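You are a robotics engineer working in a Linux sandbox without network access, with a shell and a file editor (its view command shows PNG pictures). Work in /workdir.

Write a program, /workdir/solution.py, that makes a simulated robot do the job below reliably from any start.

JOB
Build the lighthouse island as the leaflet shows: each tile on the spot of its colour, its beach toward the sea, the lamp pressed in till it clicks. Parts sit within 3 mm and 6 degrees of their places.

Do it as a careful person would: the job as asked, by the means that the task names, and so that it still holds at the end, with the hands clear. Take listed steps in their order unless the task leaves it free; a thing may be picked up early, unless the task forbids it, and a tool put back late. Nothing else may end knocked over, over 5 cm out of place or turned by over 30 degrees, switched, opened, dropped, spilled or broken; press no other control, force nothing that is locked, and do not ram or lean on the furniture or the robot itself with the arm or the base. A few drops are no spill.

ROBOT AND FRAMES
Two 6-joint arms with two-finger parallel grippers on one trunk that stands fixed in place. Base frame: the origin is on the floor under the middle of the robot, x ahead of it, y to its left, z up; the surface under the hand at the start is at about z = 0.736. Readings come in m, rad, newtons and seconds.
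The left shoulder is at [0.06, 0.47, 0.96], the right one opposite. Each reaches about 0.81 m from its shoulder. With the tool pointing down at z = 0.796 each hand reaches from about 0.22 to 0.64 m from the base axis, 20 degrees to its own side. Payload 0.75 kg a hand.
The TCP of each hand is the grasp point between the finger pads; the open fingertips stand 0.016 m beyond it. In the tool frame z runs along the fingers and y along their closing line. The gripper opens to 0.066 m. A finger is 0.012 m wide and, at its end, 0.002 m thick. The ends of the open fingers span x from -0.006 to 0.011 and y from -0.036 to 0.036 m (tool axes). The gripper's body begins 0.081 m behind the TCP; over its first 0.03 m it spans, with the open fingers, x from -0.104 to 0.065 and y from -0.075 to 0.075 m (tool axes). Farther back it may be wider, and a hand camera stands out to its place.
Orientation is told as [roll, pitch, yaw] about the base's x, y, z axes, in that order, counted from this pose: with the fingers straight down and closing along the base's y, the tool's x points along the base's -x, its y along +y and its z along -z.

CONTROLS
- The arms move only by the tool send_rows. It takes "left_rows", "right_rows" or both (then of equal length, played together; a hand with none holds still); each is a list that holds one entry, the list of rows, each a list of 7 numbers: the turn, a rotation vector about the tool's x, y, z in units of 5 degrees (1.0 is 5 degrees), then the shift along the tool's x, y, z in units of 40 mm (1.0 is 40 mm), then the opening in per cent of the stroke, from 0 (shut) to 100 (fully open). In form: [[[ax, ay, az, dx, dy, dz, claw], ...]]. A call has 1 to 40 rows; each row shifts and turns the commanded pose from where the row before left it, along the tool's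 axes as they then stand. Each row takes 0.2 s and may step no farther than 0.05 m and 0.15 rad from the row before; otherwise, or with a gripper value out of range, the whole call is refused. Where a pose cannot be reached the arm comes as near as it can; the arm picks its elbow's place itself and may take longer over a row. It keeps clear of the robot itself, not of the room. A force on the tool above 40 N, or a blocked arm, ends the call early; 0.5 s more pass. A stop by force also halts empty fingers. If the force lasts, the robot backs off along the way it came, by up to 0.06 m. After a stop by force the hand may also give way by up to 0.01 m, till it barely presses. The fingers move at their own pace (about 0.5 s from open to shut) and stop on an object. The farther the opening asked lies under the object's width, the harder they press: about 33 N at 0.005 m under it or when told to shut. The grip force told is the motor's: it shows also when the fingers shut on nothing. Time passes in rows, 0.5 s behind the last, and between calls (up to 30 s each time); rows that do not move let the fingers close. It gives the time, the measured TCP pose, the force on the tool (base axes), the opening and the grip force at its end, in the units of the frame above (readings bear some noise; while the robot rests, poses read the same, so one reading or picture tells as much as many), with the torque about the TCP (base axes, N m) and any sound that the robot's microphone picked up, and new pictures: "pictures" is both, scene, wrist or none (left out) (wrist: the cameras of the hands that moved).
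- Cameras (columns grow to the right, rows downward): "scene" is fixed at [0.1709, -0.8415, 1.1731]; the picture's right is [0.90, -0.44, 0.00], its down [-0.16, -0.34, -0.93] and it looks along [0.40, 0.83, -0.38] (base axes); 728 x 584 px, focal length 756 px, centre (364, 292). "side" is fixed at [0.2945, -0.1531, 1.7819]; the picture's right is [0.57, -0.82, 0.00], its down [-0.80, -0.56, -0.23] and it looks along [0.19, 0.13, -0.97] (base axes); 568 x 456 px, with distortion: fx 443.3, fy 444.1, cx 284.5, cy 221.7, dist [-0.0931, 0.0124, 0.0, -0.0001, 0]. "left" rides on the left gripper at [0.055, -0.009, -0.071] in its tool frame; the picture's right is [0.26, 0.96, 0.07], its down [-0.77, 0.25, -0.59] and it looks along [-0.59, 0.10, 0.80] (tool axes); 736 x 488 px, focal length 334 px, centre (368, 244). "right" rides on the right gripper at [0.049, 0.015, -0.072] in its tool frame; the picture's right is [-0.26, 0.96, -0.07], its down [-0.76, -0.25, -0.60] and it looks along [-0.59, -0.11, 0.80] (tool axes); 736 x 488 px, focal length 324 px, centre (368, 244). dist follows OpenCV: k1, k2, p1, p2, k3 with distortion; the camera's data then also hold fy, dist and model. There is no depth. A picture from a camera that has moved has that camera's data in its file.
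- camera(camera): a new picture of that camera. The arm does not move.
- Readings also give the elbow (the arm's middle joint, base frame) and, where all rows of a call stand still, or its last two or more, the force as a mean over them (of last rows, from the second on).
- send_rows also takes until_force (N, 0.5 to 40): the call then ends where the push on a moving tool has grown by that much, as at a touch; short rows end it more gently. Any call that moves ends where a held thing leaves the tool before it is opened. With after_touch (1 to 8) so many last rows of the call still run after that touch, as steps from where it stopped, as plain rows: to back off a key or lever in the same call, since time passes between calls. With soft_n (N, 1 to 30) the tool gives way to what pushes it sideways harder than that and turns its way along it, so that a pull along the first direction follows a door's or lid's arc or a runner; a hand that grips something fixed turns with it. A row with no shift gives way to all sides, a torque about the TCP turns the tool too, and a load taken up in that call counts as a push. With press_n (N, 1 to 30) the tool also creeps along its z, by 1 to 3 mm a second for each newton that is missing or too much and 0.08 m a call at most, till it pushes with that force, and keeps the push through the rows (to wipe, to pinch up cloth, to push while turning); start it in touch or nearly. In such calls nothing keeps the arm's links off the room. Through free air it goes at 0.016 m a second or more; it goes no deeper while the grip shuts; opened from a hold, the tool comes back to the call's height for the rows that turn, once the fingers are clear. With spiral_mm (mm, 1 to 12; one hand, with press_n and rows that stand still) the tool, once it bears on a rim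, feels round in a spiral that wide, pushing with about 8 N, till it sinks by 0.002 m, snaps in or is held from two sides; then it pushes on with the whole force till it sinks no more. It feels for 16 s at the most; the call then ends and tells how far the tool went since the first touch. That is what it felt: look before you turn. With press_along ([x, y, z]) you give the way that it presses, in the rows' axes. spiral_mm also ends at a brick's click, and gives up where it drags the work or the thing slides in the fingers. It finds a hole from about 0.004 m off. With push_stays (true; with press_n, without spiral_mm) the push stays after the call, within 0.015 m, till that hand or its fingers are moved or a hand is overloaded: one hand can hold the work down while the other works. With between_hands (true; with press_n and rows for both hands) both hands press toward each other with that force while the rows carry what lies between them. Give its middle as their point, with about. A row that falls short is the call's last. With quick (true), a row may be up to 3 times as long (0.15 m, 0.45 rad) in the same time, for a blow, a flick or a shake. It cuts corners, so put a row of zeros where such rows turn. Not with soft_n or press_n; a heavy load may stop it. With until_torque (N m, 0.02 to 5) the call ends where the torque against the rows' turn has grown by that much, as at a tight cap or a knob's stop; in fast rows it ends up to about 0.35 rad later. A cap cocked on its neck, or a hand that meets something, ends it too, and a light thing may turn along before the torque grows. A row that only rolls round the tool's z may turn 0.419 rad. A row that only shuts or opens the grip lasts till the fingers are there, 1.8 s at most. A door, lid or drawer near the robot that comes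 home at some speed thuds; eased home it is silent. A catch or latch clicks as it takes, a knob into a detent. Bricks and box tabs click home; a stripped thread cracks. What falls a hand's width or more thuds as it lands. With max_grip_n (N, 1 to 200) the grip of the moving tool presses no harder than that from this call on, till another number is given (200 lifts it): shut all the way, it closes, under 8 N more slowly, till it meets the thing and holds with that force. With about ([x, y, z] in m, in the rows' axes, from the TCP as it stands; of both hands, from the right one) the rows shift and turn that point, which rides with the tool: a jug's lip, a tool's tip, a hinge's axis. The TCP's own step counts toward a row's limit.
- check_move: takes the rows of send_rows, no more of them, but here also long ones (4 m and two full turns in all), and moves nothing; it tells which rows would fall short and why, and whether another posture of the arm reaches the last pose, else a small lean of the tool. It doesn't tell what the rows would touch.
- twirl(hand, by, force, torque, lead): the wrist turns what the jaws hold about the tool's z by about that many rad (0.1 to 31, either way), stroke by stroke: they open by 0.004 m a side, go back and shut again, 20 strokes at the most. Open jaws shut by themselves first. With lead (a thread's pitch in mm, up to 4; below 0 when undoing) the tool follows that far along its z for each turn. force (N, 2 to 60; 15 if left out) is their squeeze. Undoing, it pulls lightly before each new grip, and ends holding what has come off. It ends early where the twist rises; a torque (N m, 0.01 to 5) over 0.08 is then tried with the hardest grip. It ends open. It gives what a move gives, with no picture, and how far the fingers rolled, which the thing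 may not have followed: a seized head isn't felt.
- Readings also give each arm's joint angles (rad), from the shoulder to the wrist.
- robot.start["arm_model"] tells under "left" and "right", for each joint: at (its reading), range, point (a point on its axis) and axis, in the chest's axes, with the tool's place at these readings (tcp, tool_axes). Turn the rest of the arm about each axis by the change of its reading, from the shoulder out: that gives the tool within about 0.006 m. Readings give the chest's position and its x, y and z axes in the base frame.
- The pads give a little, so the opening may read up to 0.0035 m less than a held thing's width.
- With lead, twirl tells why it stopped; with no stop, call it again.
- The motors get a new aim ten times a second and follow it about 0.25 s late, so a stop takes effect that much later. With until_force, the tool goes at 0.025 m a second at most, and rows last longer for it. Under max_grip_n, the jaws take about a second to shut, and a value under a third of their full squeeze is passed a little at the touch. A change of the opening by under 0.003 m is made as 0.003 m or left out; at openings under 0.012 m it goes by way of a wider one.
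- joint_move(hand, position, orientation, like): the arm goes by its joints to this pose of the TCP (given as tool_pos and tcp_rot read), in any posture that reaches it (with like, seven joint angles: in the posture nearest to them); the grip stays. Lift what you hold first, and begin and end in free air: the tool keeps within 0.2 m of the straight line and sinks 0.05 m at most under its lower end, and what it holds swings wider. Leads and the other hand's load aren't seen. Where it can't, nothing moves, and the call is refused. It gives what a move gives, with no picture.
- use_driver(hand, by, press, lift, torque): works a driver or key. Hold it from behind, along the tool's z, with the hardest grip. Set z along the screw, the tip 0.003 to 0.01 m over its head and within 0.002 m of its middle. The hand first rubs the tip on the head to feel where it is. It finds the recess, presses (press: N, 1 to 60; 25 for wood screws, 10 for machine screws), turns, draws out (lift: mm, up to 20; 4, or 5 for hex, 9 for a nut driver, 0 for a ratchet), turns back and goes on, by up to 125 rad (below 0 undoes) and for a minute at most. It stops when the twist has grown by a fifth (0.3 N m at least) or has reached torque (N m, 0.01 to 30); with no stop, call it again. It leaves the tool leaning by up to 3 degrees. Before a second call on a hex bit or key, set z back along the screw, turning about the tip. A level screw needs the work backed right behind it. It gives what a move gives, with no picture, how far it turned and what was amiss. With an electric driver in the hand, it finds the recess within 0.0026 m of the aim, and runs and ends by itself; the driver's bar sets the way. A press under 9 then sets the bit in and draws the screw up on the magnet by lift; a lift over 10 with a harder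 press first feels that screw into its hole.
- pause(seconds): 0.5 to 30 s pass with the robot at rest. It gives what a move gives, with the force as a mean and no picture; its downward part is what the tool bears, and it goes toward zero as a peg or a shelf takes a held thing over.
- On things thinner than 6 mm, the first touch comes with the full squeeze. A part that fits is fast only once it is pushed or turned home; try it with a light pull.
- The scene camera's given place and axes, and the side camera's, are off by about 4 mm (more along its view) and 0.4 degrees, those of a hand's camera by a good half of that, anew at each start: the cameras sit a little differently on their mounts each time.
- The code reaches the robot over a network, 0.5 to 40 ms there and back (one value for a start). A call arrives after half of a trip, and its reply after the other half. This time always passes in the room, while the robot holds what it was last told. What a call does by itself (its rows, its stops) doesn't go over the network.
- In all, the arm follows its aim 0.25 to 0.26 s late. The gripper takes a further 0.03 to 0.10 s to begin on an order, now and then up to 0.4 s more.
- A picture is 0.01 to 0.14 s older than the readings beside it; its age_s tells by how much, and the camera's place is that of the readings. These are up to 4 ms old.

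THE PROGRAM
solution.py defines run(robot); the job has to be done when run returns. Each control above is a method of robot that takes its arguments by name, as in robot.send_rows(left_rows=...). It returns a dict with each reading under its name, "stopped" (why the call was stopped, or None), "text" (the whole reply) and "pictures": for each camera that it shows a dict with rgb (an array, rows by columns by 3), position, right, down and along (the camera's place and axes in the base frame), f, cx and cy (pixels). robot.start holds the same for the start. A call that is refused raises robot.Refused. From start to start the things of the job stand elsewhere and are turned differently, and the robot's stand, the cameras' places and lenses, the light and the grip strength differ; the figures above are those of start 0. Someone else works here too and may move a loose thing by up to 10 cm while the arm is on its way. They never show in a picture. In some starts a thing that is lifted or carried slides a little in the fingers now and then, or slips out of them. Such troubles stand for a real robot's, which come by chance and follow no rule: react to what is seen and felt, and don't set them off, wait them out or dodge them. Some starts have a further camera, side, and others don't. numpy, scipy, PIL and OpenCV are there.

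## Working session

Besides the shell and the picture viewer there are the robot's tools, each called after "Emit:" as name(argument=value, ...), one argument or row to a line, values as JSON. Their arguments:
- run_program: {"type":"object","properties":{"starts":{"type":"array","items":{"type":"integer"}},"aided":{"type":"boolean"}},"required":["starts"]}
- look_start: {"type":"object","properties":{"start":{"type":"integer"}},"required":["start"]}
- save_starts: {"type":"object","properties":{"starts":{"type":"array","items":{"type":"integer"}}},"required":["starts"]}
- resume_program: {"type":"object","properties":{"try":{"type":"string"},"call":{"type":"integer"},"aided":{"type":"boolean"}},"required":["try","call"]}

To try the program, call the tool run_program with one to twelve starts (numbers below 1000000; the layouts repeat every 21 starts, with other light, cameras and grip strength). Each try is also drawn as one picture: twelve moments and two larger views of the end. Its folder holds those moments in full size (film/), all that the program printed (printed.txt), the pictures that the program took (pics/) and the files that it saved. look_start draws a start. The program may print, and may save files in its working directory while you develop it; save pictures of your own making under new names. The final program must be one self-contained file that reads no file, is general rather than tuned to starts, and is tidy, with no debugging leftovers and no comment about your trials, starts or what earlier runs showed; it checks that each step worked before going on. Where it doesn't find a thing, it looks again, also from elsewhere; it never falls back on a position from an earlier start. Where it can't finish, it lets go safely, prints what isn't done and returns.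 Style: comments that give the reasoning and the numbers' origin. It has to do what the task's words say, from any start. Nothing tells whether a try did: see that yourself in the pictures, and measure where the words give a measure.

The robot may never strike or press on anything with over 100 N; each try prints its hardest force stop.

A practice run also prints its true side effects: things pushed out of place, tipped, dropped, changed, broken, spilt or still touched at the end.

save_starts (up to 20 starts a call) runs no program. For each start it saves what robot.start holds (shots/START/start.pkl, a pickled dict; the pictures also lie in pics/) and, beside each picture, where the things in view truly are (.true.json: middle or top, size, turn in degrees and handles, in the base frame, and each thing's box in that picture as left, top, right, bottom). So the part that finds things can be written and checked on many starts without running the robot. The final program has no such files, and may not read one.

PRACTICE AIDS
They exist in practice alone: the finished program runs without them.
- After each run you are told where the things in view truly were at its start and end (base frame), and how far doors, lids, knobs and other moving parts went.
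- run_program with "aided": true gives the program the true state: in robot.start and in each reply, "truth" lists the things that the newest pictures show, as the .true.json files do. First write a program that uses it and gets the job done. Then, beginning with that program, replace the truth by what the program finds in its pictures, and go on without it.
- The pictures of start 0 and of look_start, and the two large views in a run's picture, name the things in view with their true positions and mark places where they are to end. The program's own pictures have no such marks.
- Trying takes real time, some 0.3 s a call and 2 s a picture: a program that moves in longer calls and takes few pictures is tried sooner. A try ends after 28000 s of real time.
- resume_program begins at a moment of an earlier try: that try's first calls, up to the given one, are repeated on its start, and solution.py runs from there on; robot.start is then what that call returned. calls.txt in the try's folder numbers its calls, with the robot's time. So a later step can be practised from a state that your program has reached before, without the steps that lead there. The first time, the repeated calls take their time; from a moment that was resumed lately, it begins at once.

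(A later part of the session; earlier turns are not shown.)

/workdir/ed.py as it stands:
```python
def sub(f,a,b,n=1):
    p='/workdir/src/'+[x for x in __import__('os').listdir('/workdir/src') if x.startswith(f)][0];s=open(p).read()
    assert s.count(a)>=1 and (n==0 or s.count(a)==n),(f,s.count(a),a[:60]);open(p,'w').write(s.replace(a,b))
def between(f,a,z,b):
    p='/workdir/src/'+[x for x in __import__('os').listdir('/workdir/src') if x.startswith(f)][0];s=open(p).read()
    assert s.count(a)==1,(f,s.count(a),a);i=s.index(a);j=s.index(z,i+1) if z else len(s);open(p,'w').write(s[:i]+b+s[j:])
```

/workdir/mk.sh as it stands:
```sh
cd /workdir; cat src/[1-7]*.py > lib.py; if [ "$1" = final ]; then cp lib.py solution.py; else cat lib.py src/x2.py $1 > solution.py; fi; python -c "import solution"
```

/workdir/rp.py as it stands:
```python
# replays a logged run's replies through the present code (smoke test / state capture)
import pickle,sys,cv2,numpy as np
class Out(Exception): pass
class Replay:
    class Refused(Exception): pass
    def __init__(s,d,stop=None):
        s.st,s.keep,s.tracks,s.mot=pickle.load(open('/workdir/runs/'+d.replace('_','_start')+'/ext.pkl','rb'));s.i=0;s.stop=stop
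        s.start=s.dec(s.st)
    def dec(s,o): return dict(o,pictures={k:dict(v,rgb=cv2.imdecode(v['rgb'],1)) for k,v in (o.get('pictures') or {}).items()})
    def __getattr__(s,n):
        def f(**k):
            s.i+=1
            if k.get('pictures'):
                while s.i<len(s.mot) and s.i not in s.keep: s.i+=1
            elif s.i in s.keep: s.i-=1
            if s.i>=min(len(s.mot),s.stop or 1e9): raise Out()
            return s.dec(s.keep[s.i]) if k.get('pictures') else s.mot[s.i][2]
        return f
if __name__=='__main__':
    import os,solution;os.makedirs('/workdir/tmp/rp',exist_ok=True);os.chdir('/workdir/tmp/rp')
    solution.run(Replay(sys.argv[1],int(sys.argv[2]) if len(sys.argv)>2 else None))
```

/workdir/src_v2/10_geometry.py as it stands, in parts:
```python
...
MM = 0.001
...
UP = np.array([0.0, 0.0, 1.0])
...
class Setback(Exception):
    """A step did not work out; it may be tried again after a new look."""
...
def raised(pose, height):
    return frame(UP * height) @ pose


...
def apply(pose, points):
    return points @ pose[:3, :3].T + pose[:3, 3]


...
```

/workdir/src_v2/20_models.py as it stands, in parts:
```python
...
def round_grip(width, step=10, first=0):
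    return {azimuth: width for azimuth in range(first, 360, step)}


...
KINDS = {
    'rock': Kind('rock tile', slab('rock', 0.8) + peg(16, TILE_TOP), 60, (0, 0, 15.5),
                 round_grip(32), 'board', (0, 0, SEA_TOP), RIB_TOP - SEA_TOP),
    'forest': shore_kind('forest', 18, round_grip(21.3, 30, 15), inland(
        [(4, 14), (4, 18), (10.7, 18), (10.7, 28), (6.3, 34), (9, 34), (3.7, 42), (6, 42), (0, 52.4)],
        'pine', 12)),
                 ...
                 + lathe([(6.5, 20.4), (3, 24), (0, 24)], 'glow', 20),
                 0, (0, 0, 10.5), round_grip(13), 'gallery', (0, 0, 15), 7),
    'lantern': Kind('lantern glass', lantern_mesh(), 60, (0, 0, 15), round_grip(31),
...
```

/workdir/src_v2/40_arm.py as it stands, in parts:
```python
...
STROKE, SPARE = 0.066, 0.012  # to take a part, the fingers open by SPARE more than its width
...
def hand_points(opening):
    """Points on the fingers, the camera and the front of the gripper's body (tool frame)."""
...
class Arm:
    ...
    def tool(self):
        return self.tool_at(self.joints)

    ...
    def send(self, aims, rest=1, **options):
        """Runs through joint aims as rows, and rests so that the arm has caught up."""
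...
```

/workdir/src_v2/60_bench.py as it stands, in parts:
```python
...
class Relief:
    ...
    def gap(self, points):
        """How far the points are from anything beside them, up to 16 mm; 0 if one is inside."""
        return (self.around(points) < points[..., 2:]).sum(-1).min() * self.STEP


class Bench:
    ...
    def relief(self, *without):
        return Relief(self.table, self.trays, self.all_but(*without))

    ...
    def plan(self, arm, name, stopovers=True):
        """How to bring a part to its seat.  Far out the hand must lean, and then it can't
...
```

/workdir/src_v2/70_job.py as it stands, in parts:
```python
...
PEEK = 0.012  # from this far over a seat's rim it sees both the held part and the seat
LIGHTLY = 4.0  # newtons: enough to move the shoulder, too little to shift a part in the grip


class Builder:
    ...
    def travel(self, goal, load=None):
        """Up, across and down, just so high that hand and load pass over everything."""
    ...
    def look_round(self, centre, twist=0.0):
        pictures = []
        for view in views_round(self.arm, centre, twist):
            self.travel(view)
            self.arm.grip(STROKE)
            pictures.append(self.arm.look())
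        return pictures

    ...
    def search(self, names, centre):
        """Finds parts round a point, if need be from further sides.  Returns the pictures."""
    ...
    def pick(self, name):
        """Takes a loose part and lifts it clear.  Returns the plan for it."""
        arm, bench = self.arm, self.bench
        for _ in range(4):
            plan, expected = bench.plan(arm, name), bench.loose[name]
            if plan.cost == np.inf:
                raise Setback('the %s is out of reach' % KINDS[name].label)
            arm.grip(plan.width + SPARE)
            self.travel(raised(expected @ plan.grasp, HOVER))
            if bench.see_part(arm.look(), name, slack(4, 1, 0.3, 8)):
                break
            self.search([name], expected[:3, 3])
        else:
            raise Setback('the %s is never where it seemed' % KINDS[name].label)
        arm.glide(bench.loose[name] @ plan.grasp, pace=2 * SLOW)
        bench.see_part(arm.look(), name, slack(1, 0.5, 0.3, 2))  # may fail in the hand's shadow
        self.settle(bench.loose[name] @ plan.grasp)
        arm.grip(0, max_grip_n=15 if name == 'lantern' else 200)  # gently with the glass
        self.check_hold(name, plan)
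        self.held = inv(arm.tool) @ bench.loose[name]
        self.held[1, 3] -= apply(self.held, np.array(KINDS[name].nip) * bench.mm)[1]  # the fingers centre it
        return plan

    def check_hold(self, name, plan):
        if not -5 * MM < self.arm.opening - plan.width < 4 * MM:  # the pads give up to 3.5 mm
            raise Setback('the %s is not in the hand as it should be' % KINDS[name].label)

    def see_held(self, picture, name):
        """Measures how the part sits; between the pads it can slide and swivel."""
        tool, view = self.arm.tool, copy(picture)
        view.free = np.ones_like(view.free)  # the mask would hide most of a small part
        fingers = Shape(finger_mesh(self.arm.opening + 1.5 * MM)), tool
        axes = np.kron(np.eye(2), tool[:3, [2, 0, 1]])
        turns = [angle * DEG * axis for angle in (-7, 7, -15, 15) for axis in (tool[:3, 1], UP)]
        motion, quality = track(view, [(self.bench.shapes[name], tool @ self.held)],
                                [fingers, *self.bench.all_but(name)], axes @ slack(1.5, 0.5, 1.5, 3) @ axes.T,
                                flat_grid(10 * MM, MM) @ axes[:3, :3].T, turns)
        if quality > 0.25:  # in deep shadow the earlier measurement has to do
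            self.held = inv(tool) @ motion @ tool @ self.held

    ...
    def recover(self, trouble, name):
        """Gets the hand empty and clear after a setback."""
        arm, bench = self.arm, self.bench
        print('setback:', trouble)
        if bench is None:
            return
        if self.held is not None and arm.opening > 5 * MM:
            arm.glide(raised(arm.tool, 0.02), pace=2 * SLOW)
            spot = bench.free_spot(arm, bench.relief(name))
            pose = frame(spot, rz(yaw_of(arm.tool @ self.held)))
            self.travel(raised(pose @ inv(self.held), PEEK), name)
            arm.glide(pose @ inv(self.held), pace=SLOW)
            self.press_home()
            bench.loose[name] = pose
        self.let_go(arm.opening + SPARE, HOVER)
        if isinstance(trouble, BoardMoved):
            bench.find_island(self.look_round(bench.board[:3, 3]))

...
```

```bash
cd /workdir && export OMP_NUM_THREADS=1 && python - <<'E'
from ed import *
sub('20',"0, (0, 0, 10.5), round_grip(13), 'gallery', (0, 0, 15), 7),","0, (0, 0, 12.5), round_grip(13), 'gallery', (0, 0, 13.6), 8.4),")
sub('70',"""        self.check_hold(name, plan)
        self.held = inv""","""        if not -5 * MM < arm.opening - plan.width < 4 * MM:  # the pads give up to 3.5 mm
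            raise Setback('the fingers did not close on the %s' % KINDS[name].label)
        self.held = inv""")
between('70',"    def check_hold","    def see_held",'''    def check_hold(self, name):
        if self.arm.opening < EMPTY:
            raise Setback('the %s has slipped out of the fingers' % KINDS[name].label)

''')
sub('70',"self.check_hold(name, plan)","self.check_hold(name)",0)
sub('70',"\nLIGHTLY =","\nEMPTY = 0.005  # no part is that thin anywhere\nLIGHTLY =")
sub('70',"""        if self.held is not None and arm.opening > 5 * MM:
""","""        arm.send([], rest=3)
        if self.held is not None and arm.opening < EMPTY:
            self.held = None
            self.search([name], arm.tool[:3, 3])
        if self.held is not None:
""")
sub('70',"""            self.travel(view)
""","""            while relief.gap(apply(view, hand_points(STROKE)) - 0.03 * UP) < 0.016:
                view = raised(view, 0.01)
            self.travel(view)
""")
sub('70',"""        pictures = []
        for view in views_round""","""        pictures, relief = [], self.bench.relief()
        for view in views_round""")
E
sh mk.sh; python rp.py 013_1 100 | tail -1;  tail -2 tmp/rp/dbg.txt
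```

```text
  File "/wor
Out
```

Emit:
run_program(
  starts=[10,11,12,13,14,15,16,17,18,19],
  aided=true,
)

```text
start 10: the program ran to its end; ended at 911 s after 460 calls; force stops 0; side effects: none; picture: runs/014_start10/film.png
truly, at the start (base frame, m): sea board middle [0.549, 0.015, 0.748], turned -91.0 degrees; rock tile middle [0.666, 0.273, 0.755], turned -61.0 degrees; harbour tile middle [0.467, 0.404, 0.757], turned 62.0 degrees; field tile middle [0.48, 0.193, 0.763], turned 120.0 degrees; forest tile middle [0.56, 0.212, 0.769], turned 3.0 degrees; crag tile middle [0.573, 0.368, 0.763], turned 86.0 degrees; heath tile middle [0.475, 0.283, 0.763], turned 153.0 degrees; garden tile middle [0.645, 0.182, 0.756], turned 146.0 degrees; model cottage middle [0.55, 0.273, 0.759], turned -62.0 degrees; harbour beacon middle [0.645, 0.381, 0.763], turned -98.0 degrees; wide tower storey middle [0.696, -0.359, 0.77], turned 160.0 degrees; red tower storey middle [0.655, -0.18, 0.769], turned 138.0 degrees; slim tower storey middle [0.556, -0.2, 0.767], turned -51.0 degrees; tower gallery middle [0.602, -0.362, 0.755], turned 6.0 degrees; lantern glass middle [0.592, -0.291, 0.759], turned 99.0 degrees; tower roof middle [0.68, -0.252, 0.76], turned -68.0 degrees
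truly, at the end (base frame, m): sea board middle [0.299, 0.026, 0.748], turned -89.0 degrees; rock tile middle [0.299, 0.027, 0.762], turned -29.0 degrees; harbour tile middle [0.244, 0.025, 0.764], turned -89.0 degrees; field tile middle [0.272, -0.023, 0.77], turned -29.0 degrees; forest tile middle [0.327, -0.022, 0.776], turned 31.0 degrees; crag tile middle [0.355, 0.026, 0.77], turned 91.0 degrees; heath tile middle [0.326, 0.075, 0.77], turned 151.0 degrees; garden tile middle [0.27, 0.074, 0.763], turned -150.0 degrees; model cottage middle [0.272, 0.071, 0.78], turned 30.0 degrees; harbour beacon middle [0.248, 0.025, 0.784], turned 44.0 degrees; wide tower storey middle [0.299, 0.027, 0.791], turned -69.0 degrees; red tower storey middle [0.299, 0.027, 0.835], turned -108.0 degrees; slim tower storey middle [0.3, 0.027, 0.874], turned -22.0 degrees; tower gallery middle [0.3, 0.026, 0.9], turned 140.0 degrees; lantern glass middle [0.3, 0.026, 0.919], turned 72.0 degrees; tower roof middle [0.3, 0.025, 0.946], turned -56.0 degrees
 460  911 The island is built.

start 11: the program ran to its end; ended at 688 s after 186 calls; force stops 0; side effects: none; picture: runs/014_start11/film.png
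truly, at the start (base frame, m): sea board middle [0.523, -0.05, 0.753], turned -75.0 degrees; rock tile middle [0.438, 0.142, 0.76], turned -70.0 degrees; harbour tile middle [0.558, 0.13, 0.762], turned 56.0 degrees; field tile middle [0.546, 0.308, 0.767], turned 150.0 degrees; forest tile middle [0.448, 0.294, 0.774], turned 116.0 degrees; crag tile middle [0.445, 0.216, 0.768], turned -83.0 degrees; heath tile middle [0.64, 0.139, 0.767], turned -45.0 degrees; garden tile middle [0.612, 0.22, 0.761], turned -111.0 degrees; model cottage middle [0.528, 0.254, 0.764], turned -154.0 degrees; harbour beacon middle [0.617, 0.302, 0.768], turned 31.0 degrees; wide tower storey middle [0.562, -0.227, 0.775], turned 41.0 degrees; red tower storey middle [0.647, -0.369, 0.774], turned 44.0 degrees; slim tower storey middle [0.518, -0.257, 0.772], turned -32.0 degrees; tower gallery middle [0.556, -0.42, 0.76], turned -31.0 degrees; lantern glass middle [0.535, -0.299, 0.764], turned -127.0 degrees; tower roof middle [0.604, -0.317, 0.766], turned 116.0 degrees
truly, at the end (base frame, m): sea board middle [0.563, -0.054, 0.753], turned -76.0 degrees; rock tile middle [0.438, 0.142, 0.76], turned -70.0 degrees; harbour tile middle [0.558, 0.13, 0.762], turned 56.0 degrees; field tile middle [0.546, 0.308, 0.767], turned 150.0 degrees; forest tile middle [0.448, 0.294, 0.774], turned 116.0 degrees; crag tile middle [0.445, 0.216, 0.768], turned -83.0 degrees; heath tile middle [0.64, 0.139, 0.767], turned -45.0 degrees; garden tile middle [0.612, 0.22, 0.761], turned -111.0 degrees; model cottage middle [0.528, 0.254, 0.764], turned -154.0 degrees; harbour beacon middle [0.617, 0.302, 0.768], turned 31.0 degrees; wide tower storey middle [0.562, -0.227, 0.775], turned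 41.0 degrees; red tower storey middle [0.647, -0.369, 0.774], turned 44.0 degrees; slim tower storey middle [0.518, -0.257, 0.772], turned -32.0 degrees; tower gallery middle [0.556, -0.42, 0.76], turned -31.0 degrees; lantern glass middle [0.535, -0.299, 0.764], turned -127.0 degrees; tower roof middle [0.604, -0.317, 0.766], turned 116.0 degrees
 186  688 Stopped: eight tries were not enough

start 12: the program ran to its end; ended at 939 s after 458 calls; force stops 0; side effects: none; picture: runs/014_start12/film.png
truly, at the start (base frame, m): sea board middle [0.552, -0.056, 0.76], turned -103.0 degrees; rock tile middle [0.4, 0.239, 0.767], turned -88.0 degrees; harbour tile middle [0.459, 0.174, 0.769], turned 125.0 degrees; field tile middle [0.453, 0.345, 0.775], turned 48.0 degrees; forest tile middle [0.558, 0.227, 0.782], turned -143.0 degrees; crag tile middle [0.558, 0.154, 0.776], turned -58.0 degrees; heath tile middle [0.367, 0.161, 0.775], turned 87.0 degrees; garden tile middle [0.367, 0.336, 0.768], turned 98.0 degrees; model cottage middle [0.491, 0.246, 0.772], turned 123.0 degrees; harbour beacon middle [0.548, 0.344, 0.776], turned 6.0 degrees; wide tower storey middle [0.608, -0.463, 0.783], turned -54.0 degrees; red tower storey middle [0.562, -0.299, 0.781], turned 61.0 degrees; slim tower storey middle [0.622, -0.379, 0.779], turned -150.0 degrees; tower gallery middle [0.534, -0.436, 0.767], turned 126.0 degrees; lantern glass middle [0.556, -0.358, 0.771], turned -65.0 degrees; tower roof middle [0.654, -0.311, 0.773], turned 136.0 degrees
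truly, at the end (base frame, m): sea board middle [0.342, -0.018, 0.76], turned -105.0 degrees; rock tile middle [0.342, -0.018, 0.775], turned 135.0 degrees; harbour tile middle [0.286, -0.003, 0.776], turned -105.0 degrees; field tile middle [0.301, -0.06, 0.783], turned -45.0 degrees; forest tile middle [0.357, -0.074, 0.789], turned 15.0 degrees; crag tile middle [0.399, -0.034, 0.783], turned 75.0 degrees; heath tile middle [0.383, 0.023, 0.783], turned 135.0 degrees; garden tile middle [0.327, 0.039, 0.775], turned -165.0 degrees; model cottage middle [0.328, 0.035, 0.794], turned 16.0 degrees; harbour beacon middle [0.29, -0.004, 0.798], turned -169.0 degrees; wide tower storey middle [0.342, -0.017, 0.805], turned 132.0 degrees; red tower storey middle [0.343, -0.017, 0.851], turned 79.0 degrees; slim tower storey middle [0.343, -0.017, 0.892], turned -106.0 degrees; tower gallery middle [0.343, -0.017, 0.919], turned -50.0 degrees; lantern glass middle [0.342, -0.017, 0.939], turned -55.0 degrees; tower roof middle [0.343, -0.018, 0.967], turned 170.0 degrees
 458  939 The island is built.

start 13: the program ran to its end; ended at 958 s after 484 calls; force stops 0; side effects: none; picture: runs/014_start13/film.png
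truly, at the start (base frame, m): sea board middle [0.547, -0.016, 0.747], turned -84.0 degrees; rock tile middle [0.608, 0.278, 0.754], turned 119.0 degrees; harbour tile middle [0.619, 0.18, 0.756], turned -161.0 degrees; field tile middle [0.535, 0.202, 0.762], turned 92.0 degrees; forest tile middle [0.47, 0.386, 0.769], turned 110.0 degrees; crag tile middle [0.546, 0.399, 0.763], turned -57.0 degrees; heath tile middle [0.448, 0.28, 0.762], turned 76.0 degrees; garden tile middle [0.419, 0.212, 0.755], turned -84.0 degrees; model cottage middle [0.539, 0.311, 0.759], turned -5.0 degrees; harbour beacon middle [0.638, 0.399, 0.763], turned 60.0 degrees; wide tower storey middle [0.642, -0.194, 0.77], turned -166.0 degrees; red tower storey middle [0.577, -0.194, 0.769], turned 140.0 degrees; slim tower storey middle [0.655, -0.379, 0.767], turned -75.0 degrees; tower gallery middle [0.584, -0.352, 0.754], turned 100.0 degrees; lantern glass middle [0.576, -0.297, 0.759], turned -30.0 degrees; tower roof middle [0.659, -0.264, 0.76], turned -94.0 degrees
truly, at the end (base frame, m): sea board middle [0.295, 0.021, 0.747], turned -85.0 degrees; rock tile middle [0.296, 0.021, 0.762], turned 156.0 degrees; harbour tile middle [0.237, 0.016, 0.763], turned -85.0 degrees; field tile middle [0.271, -0.033, 0.77], turned -25.0 degrees; forest tile middle [0.33, -0.027, 0.777], turned 35.0 degrees; crag tile middle [0.353, 0.027, 0.77], turned 96.0 degrees; heath tile middle [0.32, 0.075, 0.77], turned 155.0 degrees; garden tile middle [0.262, 0.068, 0.762], turned -144.0 degrees; model cottage middle [0.264, 0.065, 0.781], turned 36.0 degrees; harbour beacon middle [0.242, 0.016, 0.785], turned -145.0 degrees; wide tower storey middle [0.295, 0.021, 0.793], turned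 -61.0 degrees; red tower storey middle [0.296, 0.021, 0.838], turned 162.0 degrees; slim tower storey middle [0.296, 0.021, 0.88], turned -27.0 degrees; tower gallery middle [0.296, 0.021, 0.907], turned -173.0 degrees; lantern glass middle [0.297, 0.021, 0.927], turned 29.0 degrees; tower roof middle [0.297, 0.021, 0.955], turned -77.0 degrees
 484  958 The island is built.

start 14: the program ran to its end; ended at 977 s after 454 calls; force stops 0; side effects: none; picture: runs/014_start14/film.png
truly, at the start (base frame, m): sea board middle [0.47, -0.122, 0.752], turned -86.0 degrees; rock tile middle [0.429, 0.268, 0.76], turned 135.0 degrees; harbour tile middle [0.44, 0.107, 0.762], turned -33.0 degrees; field tile middle [0.498, 0.309, 0.768], turned -81.0 degrees; forest tile middle [0.511, 0.102, 0.774], turned 111.0 degrees; crag tile middle [0.601, 0.105, 0.768], turned -7.0 degrees; heath tile middle [0.575, 0.221, 0.768], turned 122.0 degrees; garden tile middle [0.407, 0.198, 0.761], turned 47.0 degrees; model cottage middle [0.492, 0.203, 0.764], turned 15.0 degrees; harbour beacon middle [0.603, 0.273, 0.768], turned 77.0 degrees; wide tower storey middle [0.538, -0.491, 0.775], turned -15.0 degrees; red tower storey middle [0.555, -0.403, 0.774], turned 139.0 degrees; slim tower storey middle [0.438, -0.357, 0.772], turned 91.0 degrees; tower gallery middle [0.457, -0.502, 0.759], turned -60.0 degrees; lantern glass middle [0.445, -0.436, 0.764], turned -119.0 degrees; tower roof middle [0.505, -0.298, 0.765], turned -23.0 degrees
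truly, at the end (base frame, m): sea board middle [0.302, -0.075, 0.752], turned -87.0 degrees; rock tile middle [0.302, -0.075, 0.767], turned -27.0 degrees; harbour tile middle [0.245, -0.078, 0.769], turned -87.0 degrees; field tile middle [0.276, -0.127, 0.775], turned -27.0 degrees; forest tile middle [0.333, -0.124, 0.781], turned 33.0 degrees; crag tile middle [0.359, -0.072, 0.775], turned 93.0 degrees; heath tile middle [0.328, -0.025, 0.775], turned 153.0 degrees; garden tile middle [0.271, -0.027, 0.768], turned -147.0 degrees; model cottage middle [0.273, -0.031, 0.786], turned 34.0 degrees; harbour beacon middle [0.249, -0.078, 0.79], turned -7.0 degrees; wide tower storey middle [0.302, -0.075, 0.797], turned -142.0 degrees; red tower storey middle [0.302, -0.075, 0.841], turned -19.0 degrees; slim tower storey middle [0.302, -0.075, 0.882], turned -67.0 degrees; tower gallery middle [0.302, -0.075, 0.908], turned 156.0 degrees; lantern glass middle [0.301, -0.075, 0.928], turned -24.0 degrees; tower roof middle [0.301, -0.075, 0.955], turned -114.0 degrees
 454  977 The island is built.

start 15: the program ran to its end; ended at 927 s after 456 calls; force stops 0; side effects: none; picture: runs/014_start15/film.png
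truly, at the start (base frame, m): sea board middle [0.485, -0.024, 0.742], turned -7.0 degrees; rock tile middle [0.494, 0.271, 0.749], turned 170.0 degrees; harbour tile middle [0.514, 0.358, 0.751], turned 88.0 degrees; field tile middle [0.551, 0.167, 0.757], turned -178.0 degrees; forest tile middle [0.582, 0.37, 0.764], turned 22.0 degrees; crag tile middle [0.452, 0.204, 0.758], turned 146.0 degrees; heath tile middle [0.678, 0.251, 0.757], turned -99.0 degrees; garden tile middle [0.625, 0.15, 0.75], turned -13.0 degrees; model cottage middle [0.573, 0.294, 0.754], turned 82.0 degrees; harbour beacon middle [0.698, 0.343, 0.758], turned 80.0 degrees; wide tower storey middle [0.559, -0.255, 0.765], turned -131.0 degrees; red tower storey middle [0.529, -0.436, 0.764], turned 35.0 degrees; slim tower storey middle [0.484, -0.222, 0.761], turned -19.0 degrees; tower gallery middle [0.436, -0.377, 0.749], turned 26.0 degrees; lantern glass middle [0.435, -0.304, 0.753], turned -151.0 degrees; tower roof middle [0.539, -0.342, 0.755], turned 152.0 degrees
truly, at the end (base frame, m): sea board middle [0.316, 0.036, 0.742], turned -5.0 degrees; rock tile middle [0.316, 0.036, 0.757], turned 115.0 degrees; harbour tile middle [0.31, -0.021, 0.758], turned -5.0 degrees; field tile middle [0.364, 0.002, 0.765], turned 55.0 degrees; forest tile middle [0.369, 0.06, 0.771], turned 115.0 degrees; crag tile middle [0.321, 0.094, 0.765], turned 175.0 degrees; heath tile middle [0.268, 0.07, 0.765], turned -125.0 degrees; garden tile middle [0.263, 0.012, 0.757], turned -65.0 degrees; model cottage middle [0.266, 0.013, 0.776], turned 115.0 degrees; harbour beacon middle [0.311, -0.017, 0.78], turned -55.0 degrees; wide tower storey middle [0.317, 0.036, 0.787], turned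 -57.0 degrees; red tower storey middle [0.317, 0.037, 0.833], turned 135.0 degrees; slim tower storey middle [0.317, 0.036, 0.874], turned 56.0 degrees; tower gallery middle [0.317, 0.036, 0.901], turned 140.0 degrees; lantern glass middle [0.317, 0.035, 0.921], turned -6.0 degrees; tower roof middle [0.317, 0.035, 0.949], turned -74.0 degrees
 456  927 The island is built.

start 16: the program ran to its end; ended at 901 s after 449 calls; force stops 0; side effects: none; picture: runs/014_start16/film.png
truly, at the start (base frame, m): sea board middle [0.557, -0.089, 0.757], turned -82.0 degrees; rock tile middle [0.489, 0.309, 0.764], turned -141.0 degrees; harbour tile middle [0.41, 0.162, 0.766], turned 135.0 degrees; field tile middle [0.587, 0.116, 0.772], turned 68.0 degrees; forest tile middle [0.417, 0.252, 0.778], turned 34.0 degrees; crag tile middle [0.567, 0.212, 0.772], turned 159.0 degrees; heath tile middle [0.469, 0.123, 0.772], turned 14.0 degrees; garden tile middle [0.411, 0.33, 0.765], turned 136.0 degrees; model cottage middle [0.498, 0.2, 0.768], turned -122.0 degrees; harbour beacon middle [0.614, 0.294, 0.772], turned 106.0 degrees; wide tower storey middle [0.632, -0.316, 0.779], turned 95.0 degrees; red tower storey middle [0.539, -0.302, 0.778], turned 143.0 degrees; slim tower storey middle [0.668, -0.393, 0.776], turned 65.0 degrees; tower gallery middle [0.604, -0.477, 0.764], turned 11.0 degrees; lantern glass middle [0.558, -0.391, 0.768], turned -29.0 degrees; tower roof middle [0.65, -0.444, 0.769], turned 66.0 degrees
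truly, at the end (base frame, m): sea board middle [0.302, -0.042, 0.757], turned -83.0 degrees; rock tile middle [0.302, -0.042, 0.771], turned 97.0 degrees; harbour tile middle [0.247, -0.049, 0.773], turned -83.0 degrees; field tile middle [0.28, -0.093, 0.779], turned -24.0 degrees; forest tile middle [0.335, -0.086, 0.785], turned 37.0 degrees; crag tile middle [0.356, -0.036, 0.779], turned 97.0 degrees; heath tile middle [0.323, 0.008, 0.779], turned 157.0 degrees; garden tile middle [0.269, 0.002, 0.772], turned -143.0 degrees; model cottage middle [0.272, -0.001, 0.789], turned -143.0 degrees; harbour beacon middle [0.251, -0.049, 0.793], turned -15.0 degrees; wide tower storey middle [0.302, -0.041, 0.8], turned -107.0 degrees; red tower storey middle [0.302, -0.041, 0.843], turned -171.0 degrees; slim tower storey middle [0.302, -0.041, 0.882], turned 31.0 degrees; tower gallery middle [0.302, -0.041, 0.908], turned 147.0 degrees; lantern glass middle [0.301, -0.042, 0.927], turned -103.0 degrees; tower roof middle [0.301, -0.042, 0.953], turned 118.0 degrees
 449  901 The island is built.

start 17: the program ran to its end; ended at 975 s after 500 calls; force stops 0; side effects: none; picture: runs/014_start17/film.png
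truly, at the start (base frame, m): sea board middle [0.506, -0.024, 0.757], turned -92.0 degrees; rock tile middle [0.398, 0.338, 0.764], turned -56.0 degrees; harbour tile middle [0.429, 0.168, 0.766], turned -69.0 degrees; field tile middle [0.597, 0.278, 0.772], turned 106.0 degrees; forest tile middle [0.629, 0.203, 0.778], turned 21.0 degrees; crag tile middle [0.483, 0.339, 0.773], turned -78.0 degrees; heath tile middle [0.509, 0.201, 0.772], turned 126.0 degrees; garden tile middle [0.418, 0.241, 0.765], turned 83.0 degrees; model cottage middle [0.532, 0.253, 0.769], turned -24.0 degrees; harbour beacon middle [0.556, 0.384, 0.773], turned -14.0 degrees; wide tower storey middle [0.57, -0.254, 0.78], turned 76.0 degrees; red tower storey middle [0.562, -0.385, 0.778], turned -23.0 degrees; slim tower storey middle [0.544, -0.307, 0.776], turned 95.0 degrees; tower gallery middle [0.448, -0.398, 0.764], turned -83.0 degrees; lantern glass middle [0.478, -0.287, 0.768], turned -41.0 degrees; tower roof middle [0.467, -0.22, 0.77], turned -50.0 degrees
truly, at the end (base frame, m): sea board middle [0.288, 0.034, 0.757], turned -89.0 degrees; rock tile middle [0.288, 0.034, 0.771], turned 91.0 degrees; harbour tile middle [0.232, 0.033, 0.773], turned -89.0 degrees; field tile middle [0.261, -0.015, 0.779], turned -29.0 degrees; forest tile middle [0.316, -0.014, 0.785], turned 31.0 degrees; crag tile middle [0.343, 0.034, 0.779], turned 91.0 degrees; heath tile middle [0.315, 0.081, 0.779], turned 151.0 degrees; garden tile middle [0.259, 0.082, 0.772], turned -149.0 degrees; model cottage middle [0.261, 0.079, 0.789], turned 31.0 degrees; harbour beacon middle [0.236, 0.033, 0.793], turned -81.0 degrees; wide tower storey middle [0.288, 0.033, 0.8], turned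 114.0 degrees; red tower storey middle [0.288, 0.033, 0.844], turned 56.0 degrees; slim tower storey middle [0.287, 0.032, 0.883], turned 174.0 degrees; tower gallery middle [0.287, 0.032, 0.909], turned 31.0 degrees; lantern glass middle [0.287, 0.031, 0.928], turned 49.0 degrees; tower roof middle [0.287, 0.031, 0.954], turned 111.0 degrees
 500  974 The island is built.

start 18: the program ran to its end; ended at 1109 s after 517 calls; force stops 1, the hardest at 40 N; side effects: none; picture: runs/014_start18/film.png
truly, at the start (base frame, m): sea board middle [0.5, -0.04, 0.751], turned -95.0 degrees; rock tile middle [0.44, 0.35, 0.759], turned 158.0 degrees; harbour tile middle [0.438, 0.149, 0.76], turned -122.0 degrees; field tile middle [0.59, 0.241, 0.767], turned 57.0 degrees; forest tile middle [0.607, 0.153, 0.773], turned -75.0 degrees; crag tile middle [0.413, 0.276, 0.767], turned 160.0 degrees; heath tile middle [0.517, 0.133, 0.767], turned 105.0 degrees; garden tile middle [0.509, 0.323, 0.759], turned -173.0 degrees; model cottage middle [0.502, 0.232, 0.763], turned 101.0 degrees; harbour beacon middle [0.613, 0.308, 0.767], turned 89.0 degrees; wide tower storey middle [0.609, -0.461, 0.774], turned 66.0 degrees; red tower storey middle [0.595, -0.276, 0.773], turned -129.0 degrees; slim tower storey middle [0.578, -0.366, 0.771], turned -121.0 degrees; tower gallery middle [0.536, -0.471, 0.758], turned 27.0 degrees; lantern glass middle [0.517, -0.355, 0.763], turned -130.0 degrees; tower roof middle [0.513, -0.283, 0.764], turned 47.0 degrees
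truly, at the end (base frame, m): sea board middle [0.311, -0.007, 0.751], turned -94.0 degrees; rock tile middle [0.311, -0.006, 0.766], turned -34.0 degrees; harbour tile middle [0.254, -0.003, 0.768], turned -94.0 degrees; field tile middle [0.279, -0.054, 0.774], turned -34.0 degrees; forest tile middle [0.336, -0.058, 0.78], turned 26.0 degrees; crag tile middle [0.368, -0.011, 0.774], turned 86.0 degrees; heath tile middle [0.343, 0.041, 0.774], turned 146.0 degrees; garden tile middle [0.286, 0.045, 0.767], turned -154.0 degrees; model cottage middle [0.287, 0.041, 0.784], turned -154.0 degrees; harbour beacon middle [0.258, -0.004, 0.789], turned 94.0 degrees; wide tower storey middle [0.312, -0.007, 0.796], turned -99.0 degrees; red tower storey middle [0.312, -0.006, 0.84], turned -95.0 degrees; slim tower storey middle [0.312, -0.006, 0.881], turned -56.0 degrees; tower gallery middle [0.312, -0.006, 0.908], turned 128.0 degrees; lantern glass middle [0.517, -0.355, 0.763], turned -130.0 degrees; tower roof middle [0.513, -0.283, 0.764], turned 47.0 degrees
 517 1109 CRASH Traceback (most recent call last):
  File "solution.py", line 1662, in run
    try: _run(t)
         ~~~~^^^
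  File "solution.py", line 1595, in run
    builder.build()
    ~~~~~~~~~~~~~^^
  File "solution.py", line 1638, in g
    r=f(s,*a,**k)
  File "solution.py", line 1588, in bui

start 19: the program ran to its end; ended at 888 s after 447 calls; force stops 0; side effects: none; picture: runs/014_start19/film.png
truly, at the start (base frame, m): sea board middle [0.497, -0.001, 0.757], turned -96.0 degrees; rock tile middle [0.41, 0.199, 0.765], turned -59.0 degrees; harbour tile middle [0.586, 0.318, 0.767], turned 3.0 degrees; field tile middle [0.503, 0.212, 0.773], turned 114.0 degrees; forest tile middle [0.58, 0.229, 0.78], turned -73.0 degrees; crag tile middle [0.521, 0.39, 0.774], turned 23.0 degrees; heath tile middle [0.417, 0.394, 0.773], turned 87.0 degrees; garden tile middle [0.407, 0.289, 0.766], turned -124.0 degrees; model cottage middle [0.506, 0.313, 0.769], turned -65.0 degrees; harbour beacon middle [0.579, 0.409, 0.774], turned -72.0 degrees; wide tower storey middle [0.58, -0.413, 0.781], turned 43.0 degrees; red tower storey middle [0.589, -0.302, 0.779], turned 0.0 degrees; slim tower storey middle [0.502, -0.25, 0.777], turned -24.0 degrees; tower gallery middle [0.496, -0.4, 0.765], turned -40.0 degrees; lantern glass middle [0.491, -0.298, 0.769], turned 144.0 degrees; tower roof middle [0.559, -0.23, 0.771], turned 166.0 degrees
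truly, at the end (base frame, m): sea board middle [0.319, 0.033, 0.757], turned -95.0 degrees; rock tile middle [0.32, 0.033, 0.772], turned 85.0 degrees; harbour tile middle [0.26, 0.038, 0.774], turned -95.0 degrees; field tile middle [0.286, -0.016, 0.78], turned -35.0 degrees; forest tile middle [0.344, -0.021, 0.787], turned 24.0 degrees; crag tile middle [0.378, 0.027, 0.781], turned 85.0 degrees; heath tile middle [0.353, 0.081, 0.78], turned 145.0 degrees; garden tile middle [0.295, 0.086, 0.773], turned -155.0 degrees; model cottage middle [0.297, 0.083, 0.792], turned -155.0 degrees; harbour beacon middle [0.265, 0.037, 0.796], turned -117.0 degrees; wide tower storey middle [0.32, 0.033, 0.803], turned -143.0 degrees; red tower storey middle [0.321, 0.032, 0.849], turned 149.0 degrees; slim tower storey middle [0.321, 0.032, 0.891], turned -20.0 degrees; tower gallery middle [0.322, 0.033, 0.918], turned 85.0 degrees; lantern glass middle [0.322, 0.032, 0.939], turned 125.0 degrees; tower roof middle [0.323, 0.032, 0.966], turned 122.0 degrees
 447  888 The island is built.
```

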